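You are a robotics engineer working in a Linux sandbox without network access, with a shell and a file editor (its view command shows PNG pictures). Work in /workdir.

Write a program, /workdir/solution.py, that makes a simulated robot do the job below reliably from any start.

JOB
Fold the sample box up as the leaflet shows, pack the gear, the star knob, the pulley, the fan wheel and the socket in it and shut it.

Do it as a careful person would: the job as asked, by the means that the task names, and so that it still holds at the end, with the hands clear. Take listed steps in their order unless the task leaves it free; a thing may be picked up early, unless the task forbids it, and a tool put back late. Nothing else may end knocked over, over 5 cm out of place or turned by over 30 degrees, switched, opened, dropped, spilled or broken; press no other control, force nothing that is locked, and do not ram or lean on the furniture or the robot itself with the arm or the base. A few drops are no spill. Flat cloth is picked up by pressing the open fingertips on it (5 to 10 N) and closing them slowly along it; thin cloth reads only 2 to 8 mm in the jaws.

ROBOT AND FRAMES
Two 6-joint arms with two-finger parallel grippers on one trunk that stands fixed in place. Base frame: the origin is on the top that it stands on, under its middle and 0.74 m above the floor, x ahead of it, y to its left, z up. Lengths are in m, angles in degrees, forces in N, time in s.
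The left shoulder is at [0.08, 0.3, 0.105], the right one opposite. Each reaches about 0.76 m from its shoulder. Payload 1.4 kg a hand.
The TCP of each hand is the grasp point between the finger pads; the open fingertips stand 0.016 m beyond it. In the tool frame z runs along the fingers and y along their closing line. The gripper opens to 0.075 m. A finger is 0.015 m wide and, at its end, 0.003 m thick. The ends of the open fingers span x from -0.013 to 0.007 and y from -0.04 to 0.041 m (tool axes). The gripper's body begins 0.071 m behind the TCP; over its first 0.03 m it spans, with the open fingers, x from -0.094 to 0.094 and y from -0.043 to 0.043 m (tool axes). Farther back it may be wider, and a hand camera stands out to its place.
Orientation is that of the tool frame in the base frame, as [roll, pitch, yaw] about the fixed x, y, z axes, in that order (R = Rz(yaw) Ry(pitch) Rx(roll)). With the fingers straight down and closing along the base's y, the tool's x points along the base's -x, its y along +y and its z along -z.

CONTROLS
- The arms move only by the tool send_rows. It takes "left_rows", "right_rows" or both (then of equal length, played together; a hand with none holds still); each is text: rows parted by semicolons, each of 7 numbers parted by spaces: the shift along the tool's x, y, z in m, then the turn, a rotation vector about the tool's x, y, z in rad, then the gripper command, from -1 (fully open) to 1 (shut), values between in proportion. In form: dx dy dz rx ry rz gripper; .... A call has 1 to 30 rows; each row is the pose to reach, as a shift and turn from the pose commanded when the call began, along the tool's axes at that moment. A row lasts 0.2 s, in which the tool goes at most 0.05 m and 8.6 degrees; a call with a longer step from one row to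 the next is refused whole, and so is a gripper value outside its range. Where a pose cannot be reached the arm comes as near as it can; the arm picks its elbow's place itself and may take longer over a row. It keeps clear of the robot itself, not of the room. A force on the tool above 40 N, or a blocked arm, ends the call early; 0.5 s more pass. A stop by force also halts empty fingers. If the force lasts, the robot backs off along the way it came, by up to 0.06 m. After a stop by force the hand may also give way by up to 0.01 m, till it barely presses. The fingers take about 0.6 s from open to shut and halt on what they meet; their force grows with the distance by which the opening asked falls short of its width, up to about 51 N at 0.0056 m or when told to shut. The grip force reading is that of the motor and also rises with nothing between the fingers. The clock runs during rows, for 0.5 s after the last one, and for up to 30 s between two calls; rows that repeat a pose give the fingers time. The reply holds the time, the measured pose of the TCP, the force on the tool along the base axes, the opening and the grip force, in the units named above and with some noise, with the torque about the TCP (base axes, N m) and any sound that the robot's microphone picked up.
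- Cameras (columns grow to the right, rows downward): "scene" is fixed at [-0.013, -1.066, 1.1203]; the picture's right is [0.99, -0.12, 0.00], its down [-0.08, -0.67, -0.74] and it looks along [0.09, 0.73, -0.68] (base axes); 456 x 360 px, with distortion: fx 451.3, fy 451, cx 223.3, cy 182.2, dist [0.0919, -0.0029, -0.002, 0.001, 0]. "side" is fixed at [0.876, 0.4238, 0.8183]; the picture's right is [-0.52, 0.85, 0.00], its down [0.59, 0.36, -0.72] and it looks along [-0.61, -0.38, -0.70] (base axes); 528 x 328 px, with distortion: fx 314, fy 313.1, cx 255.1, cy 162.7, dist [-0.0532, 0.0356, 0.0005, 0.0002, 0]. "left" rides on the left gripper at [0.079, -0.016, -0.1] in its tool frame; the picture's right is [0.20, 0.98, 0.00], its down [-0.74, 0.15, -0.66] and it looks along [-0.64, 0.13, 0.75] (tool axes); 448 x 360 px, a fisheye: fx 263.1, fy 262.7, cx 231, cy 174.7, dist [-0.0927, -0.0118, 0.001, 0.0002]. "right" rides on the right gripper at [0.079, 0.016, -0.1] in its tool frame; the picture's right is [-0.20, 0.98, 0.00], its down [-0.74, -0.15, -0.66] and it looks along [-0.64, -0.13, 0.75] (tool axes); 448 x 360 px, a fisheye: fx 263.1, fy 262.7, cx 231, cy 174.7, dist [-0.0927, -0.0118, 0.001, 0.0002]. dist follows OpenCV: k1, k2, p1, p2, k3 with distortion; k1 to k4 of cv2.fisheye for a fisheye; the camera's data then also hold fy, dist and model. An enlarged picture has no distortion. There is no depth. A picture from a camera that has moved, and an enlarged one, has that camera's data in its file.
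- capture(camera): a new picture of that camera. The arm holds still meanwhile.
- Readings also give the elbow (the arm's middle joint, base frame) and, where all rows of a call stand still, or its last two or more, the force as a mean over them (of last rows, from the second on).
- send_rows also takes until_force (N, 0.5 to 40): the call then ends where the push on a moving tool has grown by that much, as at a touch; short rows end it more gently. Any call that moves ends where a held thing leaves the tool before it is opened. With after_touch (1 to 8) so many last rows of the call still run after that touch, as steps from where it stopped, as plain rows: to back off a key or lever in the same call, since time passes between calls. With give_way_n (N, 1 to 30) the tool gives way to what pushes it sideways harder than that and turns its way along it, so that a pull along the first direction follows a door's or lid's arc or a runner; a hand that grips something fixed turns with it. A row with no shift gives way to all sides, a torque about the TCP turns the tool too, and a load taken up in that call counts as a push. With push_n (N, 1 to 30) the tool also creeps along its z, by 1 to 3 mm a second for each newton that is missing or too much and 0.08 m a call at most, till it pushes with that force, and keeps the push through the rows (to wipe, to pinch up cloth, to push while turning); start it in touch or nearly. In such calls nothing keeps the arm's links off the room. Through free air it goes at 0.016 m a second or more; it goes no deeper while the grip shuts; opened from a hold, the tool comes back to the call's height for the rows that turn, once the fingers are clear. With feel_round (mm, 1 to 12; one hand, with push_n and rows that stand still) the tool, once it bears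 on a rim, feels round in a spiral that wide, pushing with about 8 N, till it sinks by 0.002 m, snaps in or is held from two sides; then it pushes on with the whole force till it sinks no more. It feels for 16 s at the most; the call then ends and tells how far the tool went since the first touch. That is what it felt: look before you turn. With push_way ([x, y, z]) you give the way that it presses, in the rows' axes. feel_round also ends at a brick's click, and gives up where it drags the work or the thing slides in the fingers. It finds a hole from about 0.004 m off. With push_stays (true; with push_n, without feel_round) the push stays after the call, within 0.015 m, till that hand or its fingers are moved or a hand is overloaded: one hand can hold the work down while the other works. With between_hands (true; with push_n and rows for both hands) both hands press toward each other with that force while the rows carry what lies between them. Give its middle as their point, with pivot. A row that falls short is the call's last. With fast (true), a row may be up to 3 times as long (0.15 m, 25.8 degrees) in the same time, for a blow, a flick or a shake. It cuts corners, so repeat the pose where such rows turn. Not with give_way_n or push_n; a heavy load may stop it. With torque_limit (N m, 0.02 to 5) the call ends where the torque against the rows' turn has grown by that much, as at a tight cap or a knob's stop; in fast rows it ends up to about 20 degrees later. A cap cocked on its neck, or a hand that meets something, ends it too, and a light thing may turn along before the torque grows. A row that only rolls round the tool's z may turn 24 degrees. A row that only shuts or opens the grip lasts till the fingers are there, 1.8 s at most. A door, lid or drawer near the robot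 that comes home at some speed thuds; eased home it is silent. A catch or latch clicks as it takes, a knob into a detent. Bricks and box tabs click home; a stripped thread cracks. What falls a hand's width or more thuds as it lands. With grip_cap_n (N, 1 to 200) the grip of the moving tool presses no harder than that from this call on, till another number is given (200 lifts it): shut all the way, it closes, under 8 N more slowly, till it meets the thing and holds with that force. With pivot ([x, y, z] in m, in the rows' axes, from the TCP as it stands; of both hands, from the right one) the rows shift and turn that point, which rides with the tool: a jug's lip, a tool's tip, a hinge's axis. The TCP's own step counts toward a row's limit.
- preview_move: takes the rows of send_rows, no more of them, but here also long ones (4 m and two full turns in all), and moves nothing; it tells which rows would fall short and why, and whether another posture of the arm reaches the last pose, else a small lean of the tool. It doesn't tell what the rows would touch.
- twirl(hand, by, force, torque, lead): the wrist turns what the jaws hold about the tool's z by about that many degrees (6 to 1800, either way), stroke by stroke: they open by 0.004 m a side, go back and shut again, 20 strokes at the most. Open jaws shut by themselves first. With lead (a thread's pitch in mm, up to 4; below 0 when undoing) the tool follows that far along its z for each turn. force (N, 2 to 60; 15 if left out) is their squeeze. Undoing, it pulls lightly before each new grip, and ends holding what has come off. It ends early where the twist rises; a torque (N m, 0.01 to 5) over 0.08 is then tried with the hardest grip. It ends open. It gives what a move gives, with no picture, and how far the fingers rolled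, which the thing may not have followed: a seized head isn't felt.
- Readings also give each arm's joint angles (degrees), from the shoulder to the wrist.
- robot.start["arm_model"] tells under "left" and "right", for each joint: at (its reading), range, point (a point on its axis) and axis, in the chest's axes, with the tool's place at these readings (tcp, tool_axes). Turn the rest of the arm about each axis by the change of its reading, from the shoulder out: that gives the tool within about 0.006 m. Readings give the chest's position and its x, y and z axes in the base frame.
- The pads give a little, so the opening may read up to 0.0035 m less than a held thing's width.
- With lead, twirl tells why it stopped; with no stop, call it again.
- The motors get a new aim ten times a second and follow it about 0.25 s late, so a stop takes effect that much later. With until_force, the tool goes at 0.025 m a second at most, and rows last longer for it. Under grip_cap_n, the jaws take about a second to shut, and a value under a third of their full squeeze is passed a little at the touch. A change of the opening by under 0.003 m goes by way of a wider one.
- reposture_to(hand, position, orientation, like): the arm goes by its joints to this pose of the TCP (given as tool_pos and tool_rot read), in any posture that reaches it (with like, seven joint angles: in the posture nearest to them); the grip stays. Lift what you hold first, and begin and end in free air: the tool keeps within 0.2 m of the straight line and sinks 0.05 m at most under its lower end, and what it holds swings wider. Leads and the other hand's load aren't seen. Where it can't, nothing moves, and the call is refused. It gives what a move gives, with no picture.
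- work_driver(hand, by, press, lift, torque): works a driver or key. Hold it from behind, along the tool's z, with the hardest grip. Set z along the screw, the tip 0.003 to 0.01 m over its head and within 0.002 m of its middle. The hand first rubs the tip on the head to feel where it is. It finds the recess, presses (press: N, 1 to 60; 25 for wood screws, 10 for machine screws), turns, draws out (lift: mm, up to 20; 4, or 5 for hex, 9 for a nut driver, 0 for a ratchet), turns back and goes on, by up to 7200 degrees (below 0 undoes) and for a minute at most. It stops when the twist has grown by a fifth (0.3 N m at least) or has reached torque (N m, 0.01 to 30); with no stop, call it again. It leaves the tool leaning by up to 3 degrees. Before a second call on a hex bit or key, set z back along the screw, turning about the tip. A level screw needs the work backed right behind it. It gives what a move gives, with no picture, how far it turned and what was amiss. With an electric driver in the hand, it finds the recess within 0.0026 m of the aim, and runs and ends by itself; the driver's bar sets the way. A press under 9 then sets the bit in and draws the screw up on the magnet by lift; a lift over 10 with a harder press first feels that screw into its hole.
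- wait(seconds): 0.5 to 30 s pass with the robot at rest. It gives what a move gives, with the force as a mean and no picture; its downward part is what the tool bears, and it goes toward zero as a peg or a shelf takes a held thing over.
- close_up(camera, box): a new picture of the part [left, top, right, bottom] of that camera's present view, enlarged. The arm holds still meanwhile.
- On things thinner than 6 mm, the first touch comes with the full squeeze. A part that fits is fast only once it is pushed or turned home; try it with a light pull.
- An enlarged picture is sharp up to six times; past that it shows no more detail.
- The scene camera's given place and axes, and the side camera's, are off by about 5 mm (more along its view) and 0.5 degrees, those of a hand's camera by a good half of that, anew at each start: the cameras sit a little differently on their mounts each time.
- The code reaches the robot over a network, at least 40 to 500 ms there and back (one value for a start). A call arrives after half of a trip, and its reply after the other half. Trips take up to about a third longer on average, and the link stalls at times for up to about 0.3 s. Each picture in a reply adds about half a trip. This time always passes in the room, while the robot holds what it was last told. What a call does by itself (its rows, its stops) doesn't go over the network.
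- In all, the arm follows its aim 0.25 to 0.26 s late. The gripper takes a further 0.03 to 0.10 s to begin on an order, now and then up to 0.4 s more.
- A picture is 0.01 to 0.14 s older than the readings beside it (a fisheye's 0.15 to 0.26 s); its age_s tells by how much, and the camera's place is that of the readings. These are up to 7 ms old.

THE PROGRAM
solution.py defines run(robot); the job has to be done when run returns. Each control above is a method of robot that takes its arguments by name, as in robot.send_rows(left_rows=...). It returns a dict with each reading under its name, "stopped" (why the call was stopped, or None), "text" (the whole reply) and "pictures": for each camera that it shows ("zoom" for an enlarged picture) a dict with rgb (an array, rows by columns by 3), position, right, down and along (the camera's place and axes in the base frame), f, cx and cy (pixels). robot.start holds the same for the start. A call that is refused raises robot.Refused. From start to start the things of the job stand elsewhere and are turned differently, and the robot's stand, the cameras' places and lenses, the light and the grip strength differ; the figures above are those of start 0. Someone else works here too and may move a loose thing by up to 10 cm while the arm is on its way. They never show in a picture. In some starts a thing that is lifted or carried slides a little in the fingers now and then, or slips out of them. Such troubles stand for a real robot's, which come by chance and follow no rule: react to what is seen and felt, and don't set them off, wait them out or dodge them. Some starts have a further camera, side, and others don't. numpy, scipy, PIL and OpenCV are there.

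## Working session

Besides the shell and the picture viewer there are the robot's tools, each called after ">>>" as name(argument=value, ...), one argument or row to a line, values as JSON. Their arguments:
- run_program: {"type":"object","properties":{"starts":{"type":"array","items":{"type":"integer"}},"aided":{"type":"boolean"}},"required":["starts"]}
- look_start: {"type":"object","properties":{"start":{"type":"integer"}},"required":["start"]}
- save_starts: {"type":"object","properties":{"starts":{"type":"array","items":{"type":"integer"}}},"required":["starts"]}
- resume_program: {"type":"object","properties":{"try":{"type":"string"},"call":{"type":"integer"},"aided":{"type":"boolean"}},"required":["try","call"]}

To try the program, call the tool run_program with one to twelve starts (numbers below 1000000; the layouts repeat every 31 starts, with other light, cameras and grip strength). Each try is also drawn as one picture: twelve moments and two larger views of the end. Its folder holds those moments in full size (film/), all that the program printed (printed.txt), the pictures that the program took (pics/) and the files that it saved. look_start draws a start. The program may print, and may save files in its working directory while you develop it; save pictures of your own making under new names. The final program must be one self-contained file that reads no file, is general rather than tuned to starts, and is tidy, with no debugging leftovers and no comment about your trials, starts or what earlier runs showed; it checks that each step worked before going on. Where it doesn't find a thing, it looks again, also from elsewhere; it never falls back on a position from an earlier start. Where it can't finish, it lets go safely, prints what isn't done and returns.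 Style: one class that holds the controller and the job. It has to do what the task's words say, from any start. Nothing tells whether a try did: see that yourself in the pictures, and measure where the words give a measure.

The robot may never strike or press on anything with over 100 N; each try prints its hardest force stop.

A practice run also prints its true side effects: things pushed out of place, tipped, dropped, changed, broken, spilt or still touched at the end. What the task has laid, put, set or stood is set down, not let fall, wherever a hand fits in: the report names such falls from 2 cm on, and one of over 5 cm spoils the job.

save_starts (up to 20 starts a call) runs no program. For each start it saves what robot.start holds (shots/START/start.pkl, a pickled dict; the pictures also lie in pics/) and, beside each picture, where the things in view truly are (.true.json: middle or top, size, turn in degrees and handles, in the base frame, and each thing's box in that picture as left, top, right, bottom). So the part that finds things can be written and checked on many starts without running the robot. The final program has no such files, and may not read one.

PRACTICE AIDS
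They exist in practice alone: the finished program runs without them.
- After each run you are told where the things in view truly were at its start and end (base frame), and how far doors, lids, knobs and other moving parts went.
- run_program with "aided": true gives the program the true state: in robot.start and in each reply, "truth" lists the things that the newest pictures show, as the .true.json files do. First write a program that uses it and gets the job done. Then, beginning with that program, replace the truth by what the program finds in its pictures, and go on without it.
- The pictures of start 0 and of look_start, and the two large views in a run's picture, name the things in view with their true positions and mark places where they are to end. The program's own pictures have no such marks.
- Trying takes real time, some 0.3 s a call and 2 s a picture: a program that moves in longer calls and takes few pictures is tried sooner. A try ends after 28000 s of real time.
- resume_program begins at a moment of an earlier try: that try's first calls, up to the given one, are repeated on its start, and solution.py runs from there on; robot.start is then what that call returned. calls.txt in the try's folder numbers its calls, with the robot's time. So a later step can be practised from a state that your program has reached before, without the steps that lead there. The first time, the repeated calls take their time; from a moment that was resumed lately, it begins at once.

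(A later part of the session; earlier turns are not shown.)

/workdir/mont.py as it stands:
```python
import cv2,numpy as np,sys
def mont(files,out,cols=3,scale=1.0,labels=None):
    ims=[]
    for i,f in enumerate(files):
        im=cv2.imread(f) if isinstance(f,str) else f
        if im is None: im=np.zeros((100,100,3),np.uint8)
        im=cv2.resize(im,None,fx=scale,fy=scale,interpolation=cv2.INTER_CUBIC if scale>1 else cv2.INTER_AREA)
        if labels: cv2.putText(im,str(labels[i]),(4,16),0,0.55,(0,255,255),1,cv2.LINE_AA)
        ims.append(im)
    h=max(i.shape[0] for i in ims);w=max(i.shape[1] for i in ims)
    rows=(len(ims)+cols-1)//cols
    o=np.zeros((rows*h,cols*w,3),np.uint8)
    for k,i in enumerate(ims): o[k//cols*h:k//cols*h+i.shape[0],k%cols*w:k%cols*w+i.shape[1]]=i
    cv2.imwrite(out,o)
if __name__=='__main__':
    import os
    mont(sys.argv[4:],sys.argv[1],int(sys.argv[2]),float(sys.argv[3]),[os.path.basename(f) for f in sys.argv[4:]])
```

```bash
cd /workdir; ls -R runs/003_start4; cat runs/003_start4/printed.txt | head -30;  cat runs/003_start4/calls.txt; python3 mont.py v/a.png 3 1.5 runs/003_start4/pics/*zoom*.png
```

```text
runs/003_start4:
calls.txt
film
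film.png
pics
printed.txt
solution.py

runs/003_start4/film:
00_0s.png
01_0s.png
02_0s.png
03_0s.png
04_0s.png
05_0s.png
06_3s.png
07_3s.png
08_3s.png
09_3s.png
10_3s.png
11_3s.png

runs/003_start4/pics:
000_left.json
000_left.png
000_right.json
000_right.png
000_scene.json
000_scene.png
000_side.json
000_side.png
001_zoom.json
001_zoom.png
002_zoom.json
002_zoom.png
003_zoom.json
003_zoom.png
004_zoom.json
004_zoom.png
005_zoom.json
005_zoom.png
006_zoom.json
006_zoom.png
[
{
"name": "sample box",
"centre": [
0.271,
0.073,
0.002
],
"size": [
0.173,
0.153,
0.003
],
"yaw":
{'name': 'sample box', 'centre': [0.271, 0.073, 0.002], 'size': [0.173, 0.153, 0.003], 'yaw': 38.0, 'tilt': 0, 'foot_top_z': [0.0, 0.003]}
{'name': 'gear', 'centre': [0.438, 0.278, 0.017], 'size': [0.04, 0.04, 0.018], 'yaw': -43.0, 'tilt': 0, 'foot_top_z': [0.008, 0.026]}
{'name': 'sample box inside', 'top': [0.27, 0.074, 0.003], 'size': [0.146, 0.116], 'yaw': 38.0}
{'name': 'star knob', 'centre': [0.496, 0.223, 0.017], 'size': [0.038, 0.038, 0.018], 'yaw': -43.0, 'tilt': 0, 'foot_top_z': [0.008, 0.026]}
{'name': 'pulley', 'centre': [0.491, 0.335, 0.017], 'size': [0.04, 0.04, 0.018], 'yaw': -43.0, 'tilt': 0, 'foot_top_z': [0.008, 0.026]}
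{'name': 'fan wheel', 'centre': [0.55, 0.28, 0.017], 'size': [0.04, 0.04, 0.018], 'yaw': -43.0, 'tilt': 0, 'foot_top_z': [0.008, 0.026]}
{'name': 'socket', 'centre': [0.545, 0.392, 0.017], 'size': [0.04, 0.028, 0.018], 'yaw': -43.0, 'tilt': 0, 'foot_top_z': [0.008, 0.026]}
{'name': 'sample board', 'centre': [0.516, 0.303, 0.004], 'size': [0.17, 0.25, 0.008], 'yaw': -43.0, 'tilt': 0, 'foot_top_z': [0.0, 0.008]}
{'name': 'sample box right back ear', 'centre': [0.295, 0.218, 0.002], 'handles': [[0.28, 0.23, 0.002]], 'moves': 'turns', 'axis': [0.79, 0.62, 0.0], 'pivot': [0.312, 0.198, 0.002], 'now': 0.0, 'shut_open': [90.0, 0.0]}
{'name': 'sample box right side', 'centre': [0.357, 0.14, 0.002], 'moves': 'turns', 'axis': [0.62, -0.79, 0.0], 'pivot': [0.339, 0.126, 0.002], 'now': 0.0, 'shut_open': [90.0, 0.0]}
{'name': 'sample box right lid wing', 'centre': [0.227, 0.288, 0.002], 'handles': [[0.23, 0.304, 0.002]], 'moves': 'turns', 'axis': [0.62, -0.79, 0.0], 'pivot': [0.215, 0.275, 0.002], 'now': 0.0, 'shut_open': [90.0, 0.0]}
{'name': 'sample box back wall', 'centre': [0.209, 0.151, 0.002], 'moves': 'turns', 'axis': [0.79, 0.62, 0.0], 'pivot': [0.223, 0.133, 0.002], 'now': -0.0, 'shut_open': [90.0, 0.0]}
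{'name': 'sample box right front ear', 'centre': [0.419, 0.06, 0.002], 'handles': [[0.43, 0.04, 0.002]], 'moves': 'turns', 'axis': [-0.79, -0.62, 0.0], 'pivot': [0.402, 0.083, 0.002], 'now': -0.0, 'shut_open': [90.0, 0.0]}
{'name': 'sample box inner wall', 'centre': [0.364, -0.045, 0.002], 'handles': [[0.373, -0.056, 0.002]], 'moves': 'turns', 'axis': [-0.79, -0.62, 0.0], 'pivot': [0.35, -0.028, 0.002], 'now': 0.0, 'shut_open': [90.0, 0.0]}
{'name': 'sample box lid', 'centre': [0.151, 0.225, 0.002], 'moves': 'turns', 'axis': [0.79, 0.62, 0.0], 'pivot': [0.196, 0.168, 0.002], 'now': 0.0, 'shut_open': [90.0, 0.0]}
{'name': 'sample box left front ear', 'centre': [0.248, -0.075, 0.002], 'handles': [[0.269, -0.086, 0.002]], 'moves': 'turns', 'axis': [-0.79, -0.62, 0.0], 'pivot': [0.23, -0.053, 0.002], 'now': -0.0, 'shut_open': [90.0, 0.0]}
1 0.2 s close_up
2 0.8 s close_up
3 1.4 s close_up
4 1.9 s close_up
5 2.5 s close_up
6 3.1 s close_up
```

View /workdir/v/a.png

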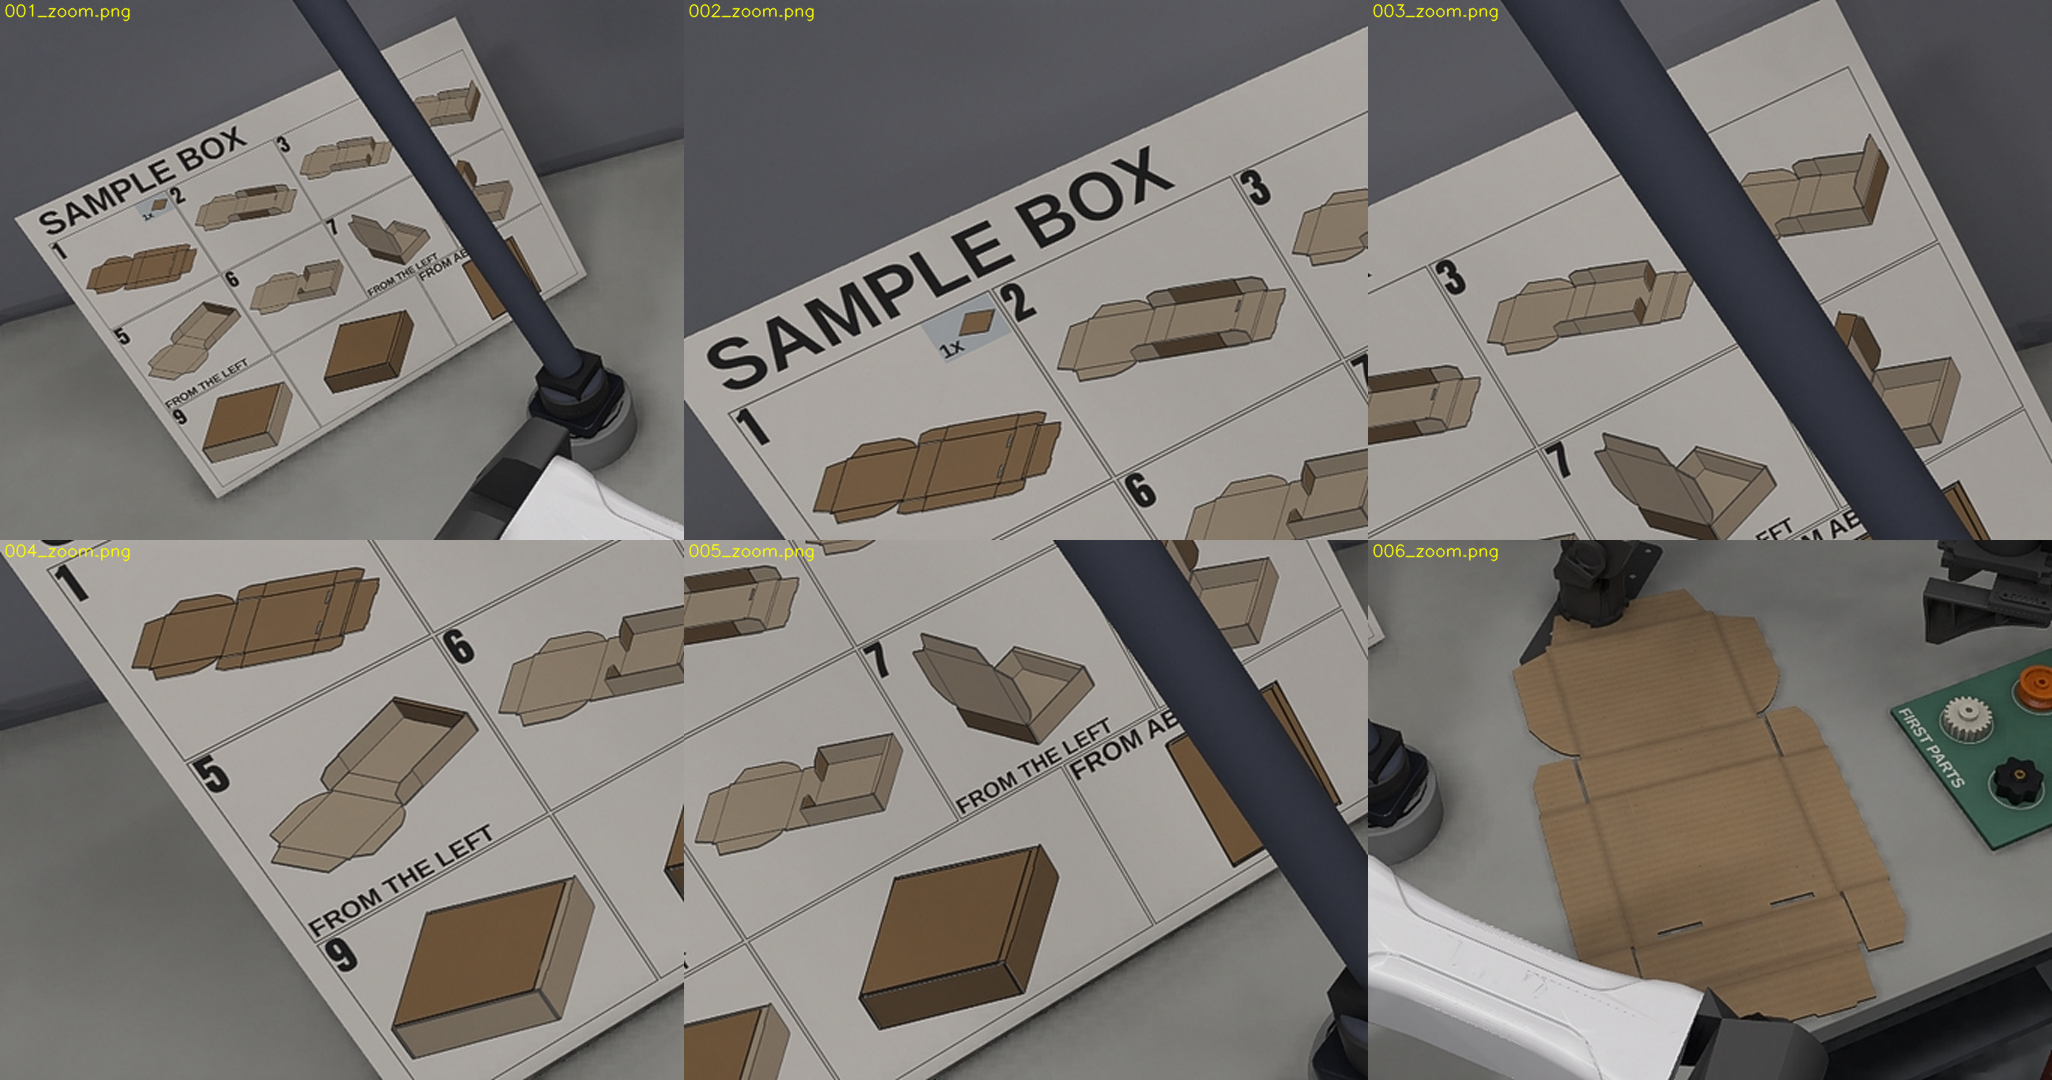

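```bash
cd /workdir; cat > truthgeo.py <<'E'
import json,pickle,numpy as np,collections
acc=collections.defaultdict(list)
for i in range(31):
    T={}
    s=pickle.load(open(f'shots/{i}/start.pkl','rb'))
    for c in s['pictures']:
        for t in json.load(open(f'shots/{i}/pics/000_{c}.true.json'))['things']: T[t['name']]=t
    b=T['sample box'];bo=T.get('sample board')
    if i>21: print(i,b['centre'],b['size'],b['yaw'],'| board',bo and (bo['centre'],bo['yaw']),list(s['pictures']),s['pictures']['scene']['position'],[k for k in T if 'box' not in k])
    a=np.radians(b['yaw']);R=np.array([[np.cos(a),-np.sin(a),0],[np.sin(a),np.cos(a),0],[0,0,1]])
    o=np.array(T['sample box inside']['top']);o[2]=0
    for n,t in T.items():
        if 'pivot' in t:
            acc[n].append(np.r_[R.T@(t['centre']-o),R.T@(t['pivot']-o),R.T@t['axis'],R.T@(t['handles'][0]-o) if 'handles' in t else [0,0,0],t['shut_open']])
    acc['box'].append(R.T@(b['centre']-o))
np.set_printoptions(precision=4,suppress=True,linewidth=200)
for n,v in acc.items(): print(n,len(v),np.mean(v,0), np.std(v,0).max().round(4))
E
python3 truthgeo.py
python3 -c "
from mont import *
mont([f'shots/{i}/pics/000_scene.png' for i in range(19,31)],'v/b.png',4,1,list(range(19,31)))
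"
```

```text
22 [0.248, 0.058, 0.002] [0.173, 0.153, 0.003] 24.0 | board None ['scene', 'right', 'left', 'side'] [0.8292 0.5481 0.8527] ['gear', 'star knob', 'pulley', 'fan wheel', 'socket']
23 [0.194, 0.099, 0.002] [0.173, 0.153, 0.003] 73.0 | board ([0.219, 0.423, 0.004], -179.0) ['scene', 'right', 'left', 'side'] [ 0.8357 -0.3576  1.257 ] ['gear', 'star knob', 'pulley', 'fan wheel', 'socket', 'sample board']
24 [0.215, 0.021, 0.002] [0.173, 0.153, 0.003] 75.0 | board ([0.378, 0.305, 0.004], 45.0) ['scene', 'right', 'left', 'side'] [1.2949 0.5738 1.3402] ['gear', 'star knob', 'pulley', 'fan wheel', 'socket', 'sample board']
25 [0.265, 0.107, 0.002] [0.173, 0.153, 0.003] 40.0 | board ([0.462, 0.267, 0.004], 40.0) ['scene', 'right', 'left', 'side'] [1.0363 0.4058 1.0998] ['gear', 'star knob', 'pulley', 'fan wheel', 'socket', 'sample board']
26 [0.257, 0.074, 0.002] [0.173, 0.153, 0.003] 33.0 | board ([0.418, 0.35, 0.004], 43.0) ['scene', 'right', 'left', 'side'] [1.342  0.4339 1.4059] ['gear', 'star knob', 'pulley', 'fan wheel', 'socket', 'sample board']
27 [0.213, 0.012, 0.002] [0.173, 0.153, 0.003] 50.0 | board ([0.421, 0.269, 0.004], 131.0) ['scene', 'right', 'left', 'side'] [1.0034 0.2628 0.6675] ['gear', 'star knob', 'pulley', 'fan wheel', 'socket', 'sample board']
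28 [0.271, 0.062, 0.002] [0.173, 0.153, 0.003] 48.0 | board ([0.493, 0.288, 0.004], 36.0) ['scene', 'right', 'left', 'side'] [-0.7095 -0.7151  0.8788] ['gear', 'star knob', 'pulley', 'fan wheel', 'socket', 'sample board']
29 [0.189, -0.005, 0.002] [0.173, 0.153, 0.003] 51.0 | board ([0.457, 0.198, 0.004], -147.0) ['scene', 'right', 'left', 'side'] [0.7719 0.1768 0.9855] ['gear', 'star knob', 'pulley', 'fan wheel', 'socket', 'sample board']
30 [0.267, -0.172, 0.002] [0.173, 0.153, 0.003] 92.0 | board ([0.261, 0.193, 0.004], 101.0) ['scene', 'right', 'left', 'side'] [0.315  0.5891 0.7644] ['gear', 'star knob', 'pulley', 'fan wheel', 'socket', 'sample board']
sample box inner wall 29 [ 0.0001 -0.1524  0.002   0.     -0.1302  0.002  -1.0003 -0.0009  0.      0.0001 -0.1665  0.002  90.      0.    ] 0.0055
sample box wall top 28 [ 0.0001 -0.127   0.002   0.0001 -0.1235  0.002  -1.0001 -0.0007  0.      0.      0.      0.     90.      0.    ] 0.0057
sample box right back ear 29 [ 0.1088  0.0969  0.002   0.1097  0.0714  0.002   1.0004  0.0008  0.      0.1046  0.1159  0.002  90.      0.    ] 0.0055
sample box right side 29 [ 0.1092 -0.0018  0.002   0.0865 -0.0018  0.002   0.0008 -1.0004  0.      0.      0.      0.     90.      0.    ] 0.0055
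sample box left front ear 25 [-0.1088 -0.1037  0.002  -0.1097 -0.0752  0.002  -1.0006 -0.0013  0.     -0.0997 -0.1259  0.002  90.      0.    ] 0.0055
sample box front wall 17 [ 0.0001 -0.101   0.002  -0.     -0.0784  0.002  -1.0005 -0.0011  0.      0.      0.      0.     90.      0.    ] 0.0064
sample box right lid wing 26 [ 0.0989  0.1943  0.002   0.0819  0.1915  0.002   0.0003 -1.0002  0.      0.111   0.2045  0.002  90.      0.    ] 0.0052
sample box right front ear 29 [ 0.109  -0.1036  0.002   0.1098 -0.0749  0.002  -1.0001 -0.001   0.      0.1049 -0.1257  0.002  90.      0.    ] 0.0054
box 31 [-0.0001 -0.0018  0.002 ] 0.0005
sample box left side 6 [-0.1091 -0.0019  0.002  -0.0865 -0.0017  0.002  -0.0015  1.0018  0.      0.      0.      0.     90.      0.    ] 0.0063
sample box back wall 16 [ 0.      0.0975  0.002  -0.0001  0.0747  0.002   1.0003 -0.0005  0.      0.      0.      0.     90.      0.    ] 0.0037
sample box lid 10 [ 0.      0.1914  0.002  -0.      0.1198  0.002   0.9998 -0.0001  0.      0.      0.      0.     90.      0.    ] 0.004
sample box lid flap 3 [-0.0006  0.2808  0.002  -0.0005  0.2627  0.002   0.9981  0.0033  0.     -0.0003  0.2917  0.002  90.      0.    ] 0.0027
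sample box left lid wing 1 [-0.1009  0.1938  0.002  -0.0833  0.1914  0.002  -0.0044  0.9981  0.     -0.1126  0.2045  0.002  90.      0.    ] 0.0
sample box left back ear 1 [-0.1087  0.0969  0.002  -0.1096  0.0719  0.002   1.0004 -0.0049  0.     -0.099   0.1165  0.002  90.      0.    ] 0.0
```

View /workdir/v/b.png

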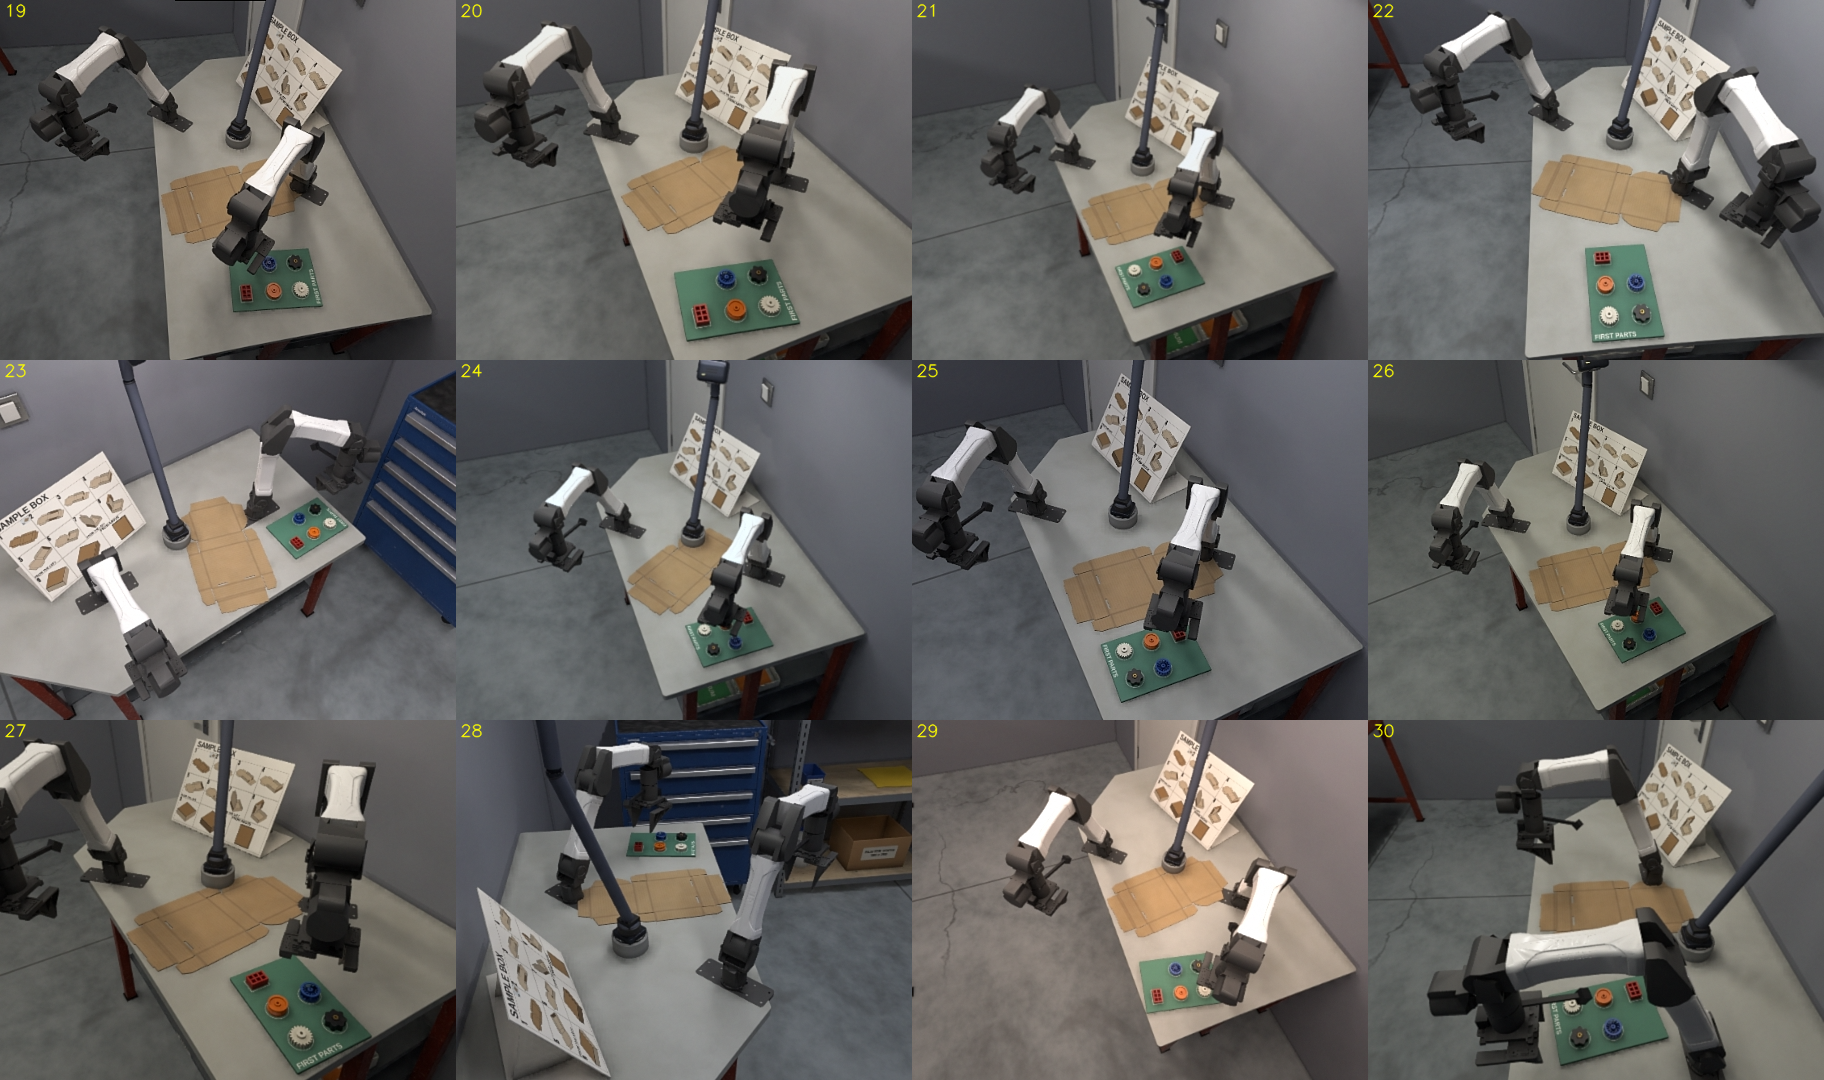

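```bash
cd /workdir; which gcc g++ cc clang; python3 -c "import numpy,scipy,cv2,PIL;print(numpy.__version__,scipy.__version__,cv2.__version__)"; python3 -c "import matplotlib" ; cat > solution.py <<'E'
import json,os,sys
def run(robot):
    for b in ([280,20,380,99],[280,60,380,139]):
        r=robot.close_up(camera='scene',box=b)
    r=robot.close_up(camera='scene',box=[115,140,265,230])
    r=robot.preview_move(left_rows="0 0 -0.05 0 0 0 -1; 0 0 -0.3 0 0 0 -1")
    print(r)
    r=robot.send_rows(left_rows="0 0 -0.02 0 0 0 1;0 0 -0.02 0 0 0 1")
    print(r['text']); print(r.keys(), r['pictures'].keys())
    r=robot.wait(seconds=1)
    print(r['text']); print(r.keys(), r['pictures'].keys())
    r=robot.capture(camera='left')
    print(r['text']); print(r.keys(), r['pictures'].keys())
    print(os.getcwd(),os.listdir('.'))
E
```

```text
2.3.5 1.16.1 4.12.0which: no gcc in (/usr/local/sbin:/usr/local/bin:/usr/sbin:/usr/bin:/sbin:/bin)
which: no g++ in (/usr/local/sbin:/usr/local/bin:/usr/sbin:/usr/bin:/sbin:/bin)
which: no cc in (/usr/local/sbin:/usr/local/bin:/usr/sbin:/usr/bin:/sbin:/bin)
which: no clang in (/usr/local/sbin:/usr/local/bin:/usr/sbin:/usr/bin:/sbin:/bin)
Traceback (most recent call last):
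  File "<string>", line 1, in <module>
    import matplotlib
ModuleNotFoundError: No module named 'matplotlib'
```

>>> run_program(
  starts=[30],
  aided=true,
)

```text
start 30: the program ran to its end; ended at 4 s after 7 calls; force stops 0; side effects: none; picture: runs/004_start30/film.png
truly, at the start (base frame, m): sample box middle [0.267, -0.172, 0.002], turned 92.0 degrees; gear middle [0.34, 0.168, 0.017], turned 101.0 degrees; sample box inside top [0.265, -0.172, 0.003], turned 92.0 degrees; star knob middle [0.324, 0.247, 0.017], turned 101.0 degrees; pulley middle [0.263, 0.153, 0.017], turned 101.0 degrees; fan wheel middle [0.247, 0.231, 0.017], turned 101.0 degrees; socket middle [0.187, 0.137, 0.017], turned 101.0 degrees; sample box left front ear middle [0.372, -0.277, 0.002], turned to -0.0 degrees (shut 90.0, open 0.0); sample box left side middle [0.27, -0.281, 0.002], turned to 0.0 degrees (shut 90.0, open 0.0); sample box wall top middle [0.392, -0.167, 0.002], turned to -0.0 degrees (shut 90.0, open 0.0); sample box inner wall middle [0.417, -0.167, 0.002], turned to 0.0 degrees (shut 90.0, open 0.0); sample box front wall middle [0.366, -0.168, 0.002], turned to -0.0 degrees (shut 90.0, open 0.0); sample board middle [0.261, 0.193, 0.004], turned 101.0 degrees; sample box left back ear middle [0.172, -0.284, 0.002], turned to 0.0 degrees (shut 90.0, open 0.0); sample box right front ear middle [0.365, -0.059, 0.002], turned to -0.0 degrees (shut 90.0, open 0.0); sample box back wall middle [0.167, -0.175, 0.002], turned to -0.0 degrees (shut 90.0, open 0.0)
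truly, at the end (base frame, m): sample box middle [0.267, -0.172, 0.002], turned 92.0 degrees; gear middle [0.34, 0.168, 0.017], turned 101.0 degrees; sample box inside top [0.265, -0.172, 0.003], turned 92.0 degrees; star knob middle [0.324, 0.247, 0.017], turned 101.0 degrees; pulley middle [0.263, 0.153, 0.017], turned 101.0 degrees; fan wheel middle [0.247, 0.231, 0.017], turned 101.0 degrees; socket middle [0.187, 0.137, 0.017], turned 101.0 degrees; sample box left front ear middle [0.372, -0.277, 0.002], turned to -0.0 degrees (shut 90.0, open 0.0); sample box left side middle [0.27, -0.281, 0.002], turned to 0.0 degrees (shut 90.0, open 0.0); sample box wall top middle [0.392, -0.167, 0.002], turned to -0.0 degrees (shut 90.0, open 0.0); sample box inner wall middle [0.417, -0.167, 0.002], turned to 0.0 degrees (shut 90.0, open 0.0); sample box front wall middle [0.366, -0.168, 0.002], turned to -0.0 degrees (shut 90.0, open 0.0); sample board middle [0.261, 0.193, 0.004], turned 101.0 degrees; sample box left back ear middle [0.172, -0.284, 0.002], turned to 0.0 degrees (shut 90.0, open 0.0); sample box right front ear middle [0.365, -0.059, 0.002], turned to -0.0 degrees (shut 90.0, open 0.0); sample box back wall middle [0.167, -0.175, 0.002], turned to -0.0 degrees (shut 90.0, open 0.0)
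truly, parts that move: sample box left front ear turns from 90 (shut) to 0 (open) degrees: -0 at the start, -0 to -0 on the way, -0 at the end; sample box left side turns from 90 (shut) to 0 (open) degrees: 0 at the start, 0 to 0 on the way, 0 at the end; sample box wall top turns from 90 (shut) to 0 (open) degrees: -0 at the start, -0 to -0 on the way, -0 at the end; sample box inner wall turns from 90 (shut) to 0 (open) degrees: 0 at the start, 0 to 0 on the way, 0 at the end; sample box front wall turns from 90 (shut) to 0 (open) degrees: -0 at the start, -0 to -0 on the way, -0 at the end; sample box left back ear turns from 90 (shut) to 0 (open) degrees: 0 at the start, 0 to 0 on the way, 0 at the end; sample box right front ear turns from 90 (shut) to 0 (open) degrees: -0 at the start, -0 to -0 on the way, -0 at the end; sample box back wall turns from 90 (shut) to 0 (open) degrees: -0 at the start, -0 to -0 on the way, -0 at the end
tool_pos: [0.3991, 0.299, 0.1514]
left_tool_rot: [-179.9, 0.2, -179.8]
left_ft_force: [-3.6, -1.1, -1.4]
left_moment: [-0.01, -0.01, 0.04]
left_width: 0.0
left_grasp_force: 35.2
left_joint angles: [0.1, 25.7, 0.0, 66.9, 87.1, 89.9, 0.3]
left_elbow: [0.1948, 0.3027, 0.3442]
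right_tool_pos: [0.3982, -0.2984, 0.1308]
right_tool_rot: [179.8, 0.1, 179.9]
right_ft_force: [-0.1, 0.4, 0.5]
right_moment: [-0.04, 0.04, -0.03]
right_width: 0.0749
right_grasp_force: 0.1
right_joint angles: [0.2, 24.8, 0.0, 72.9, 82.2, 89.8, 0.3]
right_elbow: [0.1911, -0.2994, 0.3443]
left joints allow a turn about the tool's z of: [120.0, -120.0]
chest position: [0.0002, -0.0, 0.1049]
chest axes: [[1.0, 0.0, 0.0], [0.0, 1.0, 0.0], [0.0, 0.0, 1.0]]
dict_keys(['stopped', 'text', 'time', 'left_tool_pos', 'left_tool_rot', 'left_ft_force', 'left_moment', 'left_width', 'left_grasp_force', 'left_joint angles', 'left_elbow', 'right_tool_pos', 'right_tool_rot', 'right_ft_force', 'right_moment', 'right_width', 'right_grasp_force', 'right_joint angles', 'right_elbow', "left joints allow a turn about the tool's z of", 'chest position', 'chest axes', 'truth', 'pictures']) dict_keys([])
time: 3.3
left_tool_pos: [0.3991, 0.299, 0.1514]
left_tool_rot: [-179.9, 0.3, -179.8]
left_ft_force: [-3.5, -0.3, -1.2]
left_mean force: [-3.15, -0.44, -1.17]
left_moment: [-0.01, -0.01, 0.04]
left_width: 0.0
left_grasp_force: 35.3
left_joint angles: [0.1, 25.7, 0.0, 66.9, 87.1, 89.9, 0.3]
left_elbow: [0.1948, 0.3027, 0.3442]
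right_tool_pos: [0.3982, -0.2984, 0.1308]
right_tool_rot: [179.8, 0.1, 179.9]
right_ft_force: [0.4, 0.4, 0.5]
right_mean force: [-0.16, 0.1, -0.09]
right_moment: [-0.04, 0.0, 0.0]
right_width: 0.0749
right_grasp_force: 0.1
right_joint angles: [0.2, 24.8, 0.0, 72.9, 82.2, 89.8, 0.3]
right_elbow: [0.1911, -0.2994, 0.3443]
chest position: [0.0002, -0.0, 0.1049]
chest axes: [[1.0, 0.0, 0.0], [0.0, 1.0, 0.0], [0.0, 0.0, 1.0]]
dict_keys(['stopped', 'text', 'time', 'left_tool_pos', 'left_tool_rot', 'left_ft_force', 'left_mean force', 'left_moment', 'left_width', 'left_grasp_force', 'left_joint angles', 'left_elbow', 'right_tool_pos', 'right_tool_rot', 'right_ft_force', 'right_mean force', 'right_moment', 'right_width', 'right_grasp_force', 'right_joint angles', 'right_elbow', 'chest position', 'chest axes', 'truth', 'pictures']) dict_keys([])
taken
dict_keys(['stopped', 'text', 'taken', 'truth', 'pictures']) dict_keys(['left'])
/workdir/runs/004_start30 ['.link', 'solution.py', 'printed.txt', 'pics']
```

```bash
cd /workdir; head -30 runs/004_start30/printed.txt | cut -c1-1500; cat runs/004_start30/calls.txt; python3 mont.py v/a.png 2 1.7 runs/004_start30/pics/*zoom*.png runs/004_start30/pics/007_left.png
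```

```text
{'stopped': None, 'text': 'left hand would fall short: row 1, 2 (row 1: joint 4 at its end (1 is at the shoulder); short by 0.028 m and 0.0 degrees; no clear posture reaches the last pose from here)', 'left hand would fall short': 'row 1, 2 (row 1: joint 4 at its end (1 is at the shoulder); short by 0.028 m and 0.0 degrees; no clear posture reaches the last pose from here)', 'truth': [{'name': 'sample box', 'centre': [0.267, -0.172, 0.002], 'size': [0.173, 0.153, 0.003], 'yaw': 92.0, 'tilt': 0, 'foot_top_z': [0.0, 0.003]}, {'name': 'gear', 'centre': [0.34, 0.168, 0.017], 'size': [0.04, 0.04, 0.018], 'yaw': 101.0, 'tilt': 0, 'foot_top_z': [0.008, 0.026]}, {'name': 'sample box inside', 'top': [0.265, -0.172, 0.003], 'size': [0.146, 0.116], 'yaw': 92.0}, {'name': 'star knob', 'centre': [0.324, 0.247, 0.017], 'size': [0.038, 0.038, 0.018], 'yaw': 101.0, 'tilt': 0, 'foot_top_z': [0.008, 0.026]}, {'name': 'pulley', 'centre': [0.263, 0.153, 0.017], 'size': [0.04, 0.04, 0.018], 'yaw': 101.0, 'tilt': 0, 'foot_top_z': [0.008, 0.026]}, {'name': 'fan wheel', 'centre': [0.247, 0.231, 0.017], 'size': [0.04, 0.04, 0.018], 'yaw': 101.0, 'tilt': 0, 'foot_top_z': [0.008, 0.026]}, {'name': 'socket', 'centre': [0.187, 0.137, 0.017], 'size': [0.04, 0.028, 0.018], 'yaw': 101.0, 'tilt': 0, 'foot_top_z': [0.008, 0.026]}, {'name': 'sample box left front ear', 'centre': [0.372, -0.277, 0.002], 'handles': [[0.394, -0.267, 0.002]], 'moves': 'turns', 'axis': [0.03, -1.0, 0.0], 'pivot': [0.343, -0.279, 0.
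time: 1.7
left_tool_pos: [0.3991, 0.299, 0.1514]
left_tool_rot: [-179.9, 0.2, -179.8]
left_ft_force: [-3.6, -1.1, -1.4]
left_moment: [-0.01, -0.01, 0.04]
left_width: 0.0
left_grasp_force: 35.2
left_joint angles: [0.1, 25.7, 0.0, 66.9, 87.1, 89.9, 0.3]
left_elbow: [0.1948, 0.3027, 0.3442]
right_tool_pos: [0.3982, -0.2984, 0.1308]
right_tool_rot: [179.8, 0.1, 179.9]
right_ft_force: [-0.1, 0.4, 0.5]
right_moment: [-0.04, 0.04, -0.03]
right_width: 0.0749
right_grasp_force: 0.1
right_joint angles: [0.2, 24.8, 0.0, 72.9, 82.2, 89.8, 0.3]
right_elbow: [0.1911, -0.2994, 0.3443]
left joints allow a turn about the tool's z of: [120.0, -120.0]
chest position: [0.0002, -0.0, 0.1049]
chest axes: [[1.0, 0.0, 0.0], [0.0, 1.0, 0.0], [0.0, 0.0, 1.0]]
dict_keys(['stopped', 'text', 'time', 'left_tool_pos', 'left_tool_rot', 'left_ft_force', 'left_moment', 'left_width', 'left_grasp_force', 'left_joint angles', 'left_elbow', 'right_tool_pos', 'right_tool_rot', 'right_ft_force', 'right_moment', 'right_width', 'right_grasp_force', 'right_joint angles', 'right_elbow', "left joints allow a turn about the tool's z of", 'chest position', 'chest axes', 'truth', 'pictures']) dict_keys([])
time: 3.3
left_tool_pos: [0.3991, 0.299, 0.1514]
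left_tool_rot: [-179.9, 0.3, -179.8]
left_ft_force: [-3.5, -0.3, -1.2]
left_mean force: [-3.15, -0.44, -1.17]
left_moment: [-0.01, -0.01, 0.04]
left_width: 0.0
left_grasp_force: 35.3
1 0.1 s close_up
2 0.3 s close_up
3 0.5 s close_up
4 0.7 s preview_move
5 1.7 s send_rows
6 3.3 s wait
7 3.4 s capture
```

View /workdir/v/a.png

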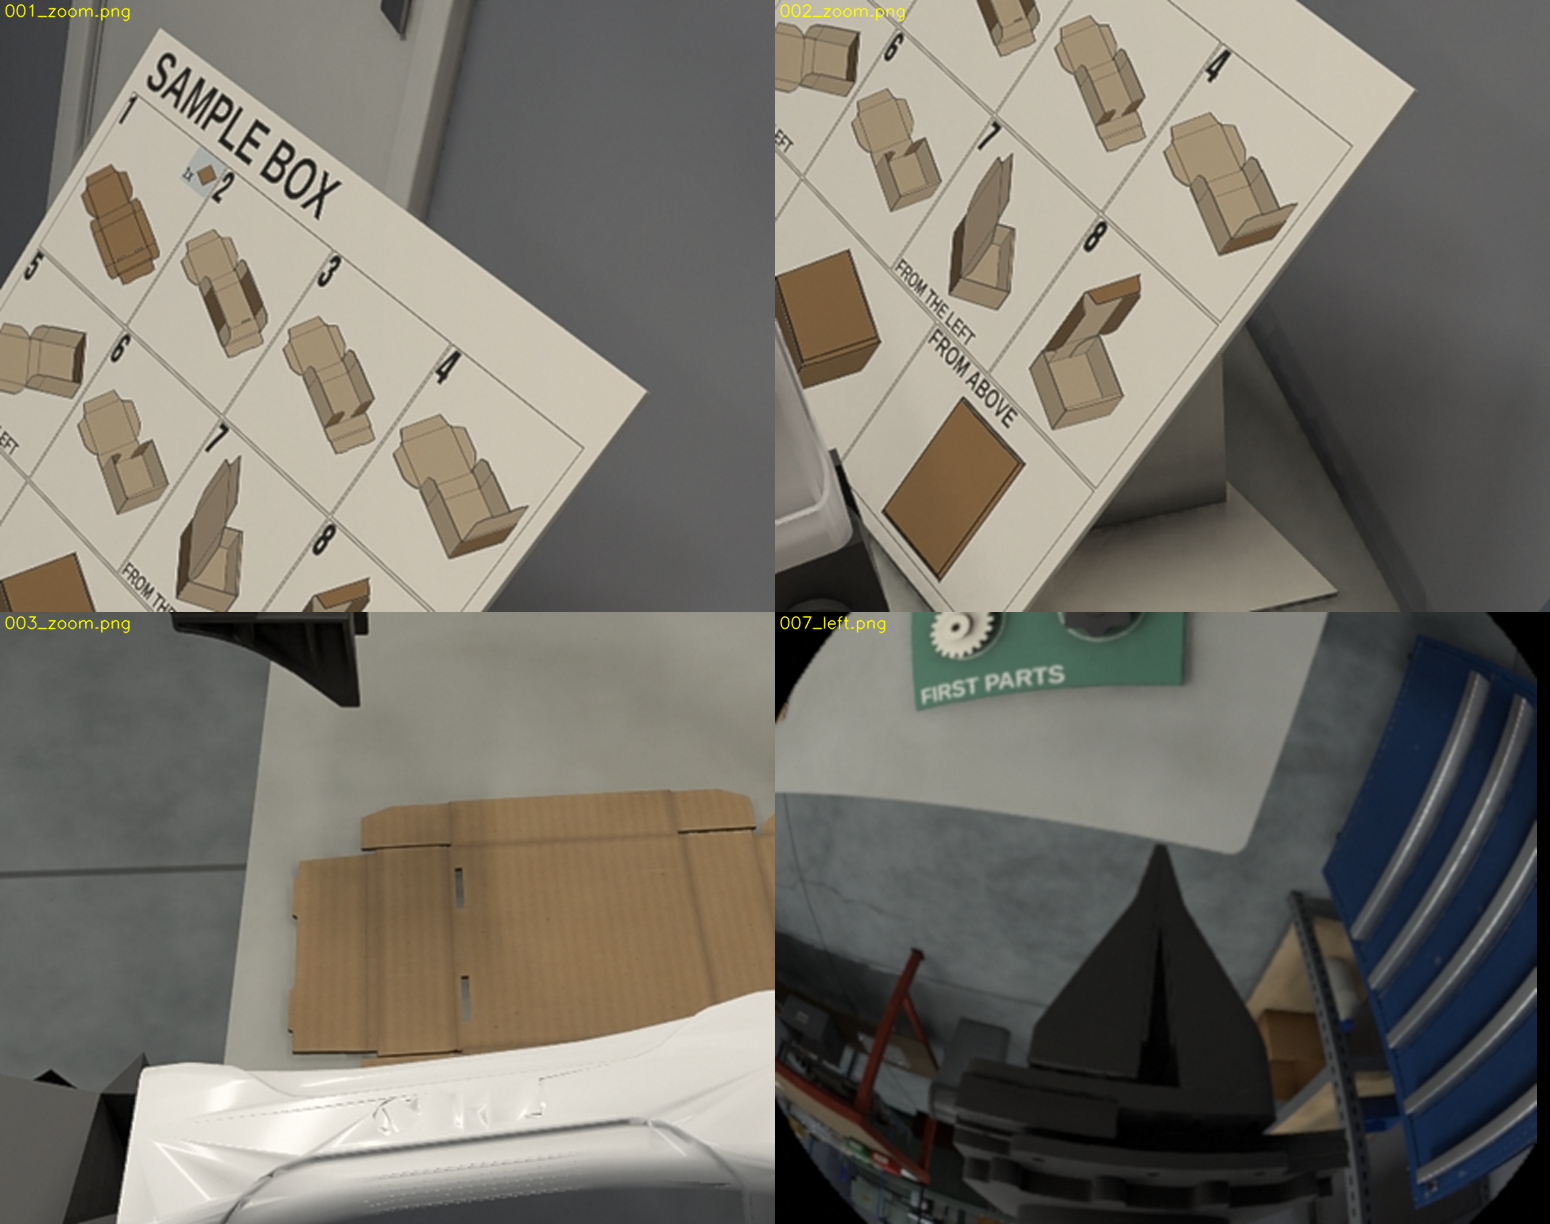

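```bash
cd /workdir
cat > dev.py <<'E'
"""experiment helpers (dev only)"""
import numpy as np, cv2, pickle, json
from scipy.spatial.transform import Rotation as Ro
np.set_printoptions(precision=4,suppress=True,linewidth=200)
def rv(v): return Ro.from_rotvec(v).as_matrix()
def lg(R): return Ro.from_matrix(R).as_rotvec()
def T_(R,p):
    T=np.eye(4);T[:3,:3]=R;T[:3,3]=p;return T
def inv(T): return T_(T[:3,:3].T,-T[:3,:3].T@T[:3,3])
def Rz(a): return rv([0,0,np.radians(a)])
def Rx(a): return rv([np.radians(a),0,0])
def Ry(a): return rv([0,np.radians(a),0])
def unit(v): v=np.asarray(v,float);return v/np.linalg.norm(v)
def ap(T,P): return np.asarray(P,float)@T[:3,:3].T+T[:3,3]
def frame(z,y=None,x=None):
    z=unit(z)
    if y is not None:
        y=np.asarray(y,float);y=unit(y-z*(y@z));x=np.cross(y,z)
    else:
        x=np.asarray(x,float);x=unit(x-z*(x@z));y=np.cross(z,x)
    return np.c_[x,y,z]
IDX=[0,1,3,4,5,6]
class Arm:
    def __init__(s,m,chest):
        s.q0=np.radians(np.array(m['at'])[IDX]);s.rng=np.radians(np.array(m['range'])[IDX])
        s.P=np.array(m['point'])[IDX]+chest;s.A=np.array([unit(a) for a in np.array(m['axis'])[IDX]])
        s.T0=T_(Ro.from_matrix(np.array(m['tool_axes']).T).as_matrix(),np.array(m['tcp'])+chest)
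    def fk(s,q,full=False):
        T=np.eye(4);P=[];A=[]
        for p,a,d in zip(s.P,s.A,q-s.q0):
            P.append(ap(T,p));A.append(T[:3,:3]@a)
            R=cv2.Rodrigues(a*d)[0];T=T@T_(R,p-R@p)
        T=T@s.T0
        return (T,np.array(P),np.array(A)) if full else T
    def ik(s,G,q,n=40):
        q=np.array(q,float)
        for i in range(n):
            T,P,A=s.fk(q,True)
            e=np.r_[G[:3,3]-T[:3,3],0.2*cv2.Rodrigues(G[:3,:3]@T[:3,:3].T)[0].ravel()]
            if np.linalg.norm(e)<2e-5: break
            J=np.r_[np.cross(A,T[:3,3]-P).T,0.2*A.T]
            d=np.linalg.solve(J.T@J+1e-5*np.eye(6),J.T@e)
            q=np.clip(q+d*min(1,0.4/np.abs(d).max()),s.rng[:,0],s.rng[:,1])
        return q,np.linalg.norm(e)
def pose_of(r,h): return T_(Ro.from_euler('xyz',r[h+'_tool_rot'],degrees=True).as_matrix(),r[h+'_tool_pos'])
def q_of(r,h): return np.radians(np.array(r[h+'_joint angles'])[IDX])
def cam_T(p): return T_(Ro.from_matrix(np.c_[p['right'],p['down'],p['along']]).as_matrix(),p['position'])
def proj_c(p,X):
    X=np.asarray(X,float);sh=X.shape[:-1];X=X.reshape(-1,3)
    if p.get('model')=='fisheye':
        r=np.hypot(X[:,0],X[:,1])+1e-12;t=np.arctan2(r,X[:,2]);k=p['dist'];t2=t*t
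        d=t*(1+t2*(k[0]+t2*(k[1]+t2*(k[2]+t2*k[3]))))/r;x=X[:,0]*d;y=X[:,1]*d
    else:
        x=X[:,0]/X[:,2];y=X[:,1]/X[:,2]
        if 'dist' in p:
            k=p['dist'];r2=x*x+y*y;d=1+r2*(k[0]+r2*(k[1]+r2*k[4]))
            x,y=x*d+2*k[2]*x*y+k[3]*(r2+2*x*x),y*d+k[2]*(r2+2*y*y)+2*k[3]*x*y
    return np.c_[p['cx']+p['f']*x,p['cy']+p.get('fy',p['f'])*y].reshape(sh+(2,))
def proj(p,X,T=None): return proj_c(p,ap(inv(cam_T(p) if T is None else T),X))
def box_T(truth):
    b=[t for t in truth if t['name']=='sample box'][0]
    return T_(Rz(b['yaw']),[b['centre'][0],b['centre'][1],0])
def load_pic(path):
    p=json.load(open(path[:-4]+'.json'));p={k:(np.array(v) if isinstance(v,list) else v) for k,v in p.items()}
    p['rgb']=cv2.imread(path)[:,:,::-1].copy();return p
def ortho(p,B,x0,x1,y0,y1,s=2000,z=0.003,T=None):
    X,Y=np.meshgrid(np.arange(x0,x1,1/s),np.arange(y1,y0,-1/s))
    uv=proj(p,ap(B,np.dstack([X,Y,np.full_like(X,z)])),T).astype(np.float32)
    return cv2.remap(p['rgb'],uv[...,0],uv[...,1],cv2.INTER_CUBIC)
E
python3 - <<'E'
from dev import *
s=pickle.load(open('shots/0/start.pkl','rb'))
for h in('left','right'):
    a=Arm(s['arm_model'][h],np.array(s['chest position']))
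    print(a.fk(q_of(s,h))-pose_of(s,h))
    T,P,A=a.fk(np.radians([0,0,90,90,90,0]),True);print(T);print(P);print(A)
    print(inv(pose_of(s,h))@cam_T(s['pictures'][h]))
for i in (1,2,3,22,30):
    s=pickle.load(open(f'shots/{i}/start.pkl','rb'))
    a=Arm(s['arm_model']['left'],np.array(s['chest position']))
    T,P,A=a.fk(np.radians([0,0,90,90,90,0]),True);print(T[:3,3],P[3],s['left_tool_pos'],s['left_tool_rot'],s['right_tool_pos'],s['pictures']['left']['f'],(inv(pose_of(s,'left'))@cam_T(s['pictures']['left']))[:3,3])
E
```

```text
[[-0.     -0.0001 -0.0019  0.    ]
 [-0.0001 -0.     -0.0001 -0.0003]
 [ 0.0019 -0.0001 -0.     -0.0001]
 [ 0.      0.      0.      0.    ]]
[[-1.     -0.0001 -0.0002  0.281 ]
 [-0.0001  1.     -0.      0.3001]
 [ 0.0002 -0.     -1.      0.1889]
 [ 0.      0.      0.      1.    ]]
[[0.0601 0.3001 0.0643]
 [0.0801 0.3001 0.1052]
 [0.0801 0.3001 0.3692]
 [0.3251 0.3001 0.4292]
 [0.3645 0.3001 0.3552]
 [0.3251 0.3001 0.3199]]
[[ 0.      0.     -1.    ]
 [-0.      1.      0.    ]
 [-0.      1.     -0.    ]
 [-0.      1.     -0.    ]
 [ 1.      0.     -0.0001]
 [ 0.0001 -0.      1.    ]]
[[ 0.2042 -0.7387 -0.6424  0.0791]
 [ 0.9789  0.1535  0.1347 -0.0173]
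 [-0.0009 -0.6563  0.7545 -0.1   ]
 [ 0.      0.      0.      1.    ]]
[[-0.     -0.0002  0.0002 -0.0001]
 [-0.0002  0.      0.0001  0.0002]
 [-0.0002  0.0001 -0.      0.0003]
 [ 0.      0.      0.      0.    ]]
[[-1.     -0.0002  0.0002  0.2811]
 [-0.0002  1.      0.0001 -0.2998]
 [-0.0002  0.0001 -1.      0.189 ]
 [ 0.      0.      0.      1.    ]]
[[ 0.0601 -0.2999  0.0643]
 [ 0.0801 -0.2999  0.1052]
 [ 0.0801 -0.2999  0.3692]
 [ 0.325  -0.2998  0.4292]
 [ 0.3646 -0.2999  0.3553]
 [ 0.3251 -0.2999  0.3199]]
[[ 0.      0.      1.    ]
 [-0.0001  1.      0.    ]
 [-0.0001  1.      0.    ]
 [-0.0001  1.      0.    ]
 [-1.     -0.0001 -0.0002]
 [ 0.0002  0.0001 -1.    ]]
[[-0.202  -0.7385 -0.6432  0.0783]
 [ 0.9794 -0.152  -0.133   0.0161]
 [ 0.0005 -0.6568  0.754  -0.1   ]
 [ 0.      0.      0.      1.    ]]
[0.2811 0.3    0.1887] [0.3252 0.2999 0.4291] [0.3985, 0.2978, 0.1331] [-179.8, 0.1, -179.9] [0.3981, -0.2979, 0.1307] 263.1 [ 0.0794 -0.0179 -0.1001]
[0.2809 0.3001 0.1889] [0.3248 0.3    0.4292] [0.397, 0.2979, 0.1324] [-179.9, -0.3, -179.9] [0.3989, -0.2978, 0.131] 263.1 [ 0.0784 -0.0154 -0.0999]
[0.2809 0.3    0.1889] [0.3249 0.2998 0.4292] [0.3984, 0.2977, 0.131] [-179.8, 0.1, -179.9] [0.3997, -0.2982, 0.1304] 263.1 [ 0.0787 -0.0177 -0.1001]
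[0.2812 0.3001 0.1886] [0.3251 0.3002 0.429 ] [0.1585, 0.5396, 0.1337] [179.6, -0.2, -179.9] [0.3978, -0.2978, 0.1318] 263.1 [ 0.0781 -0.0176 -0.1005]
[0.2812 0.3    0.1886] [0.3252 0.3    0.4289] [0.3984, 0.2978, 0.1313] [-179.9, 0.1, -179.9] [0.3982, -0.2984, 0.1308] 263.1 [ 0.0792 -0.0173 -0.1003]
```

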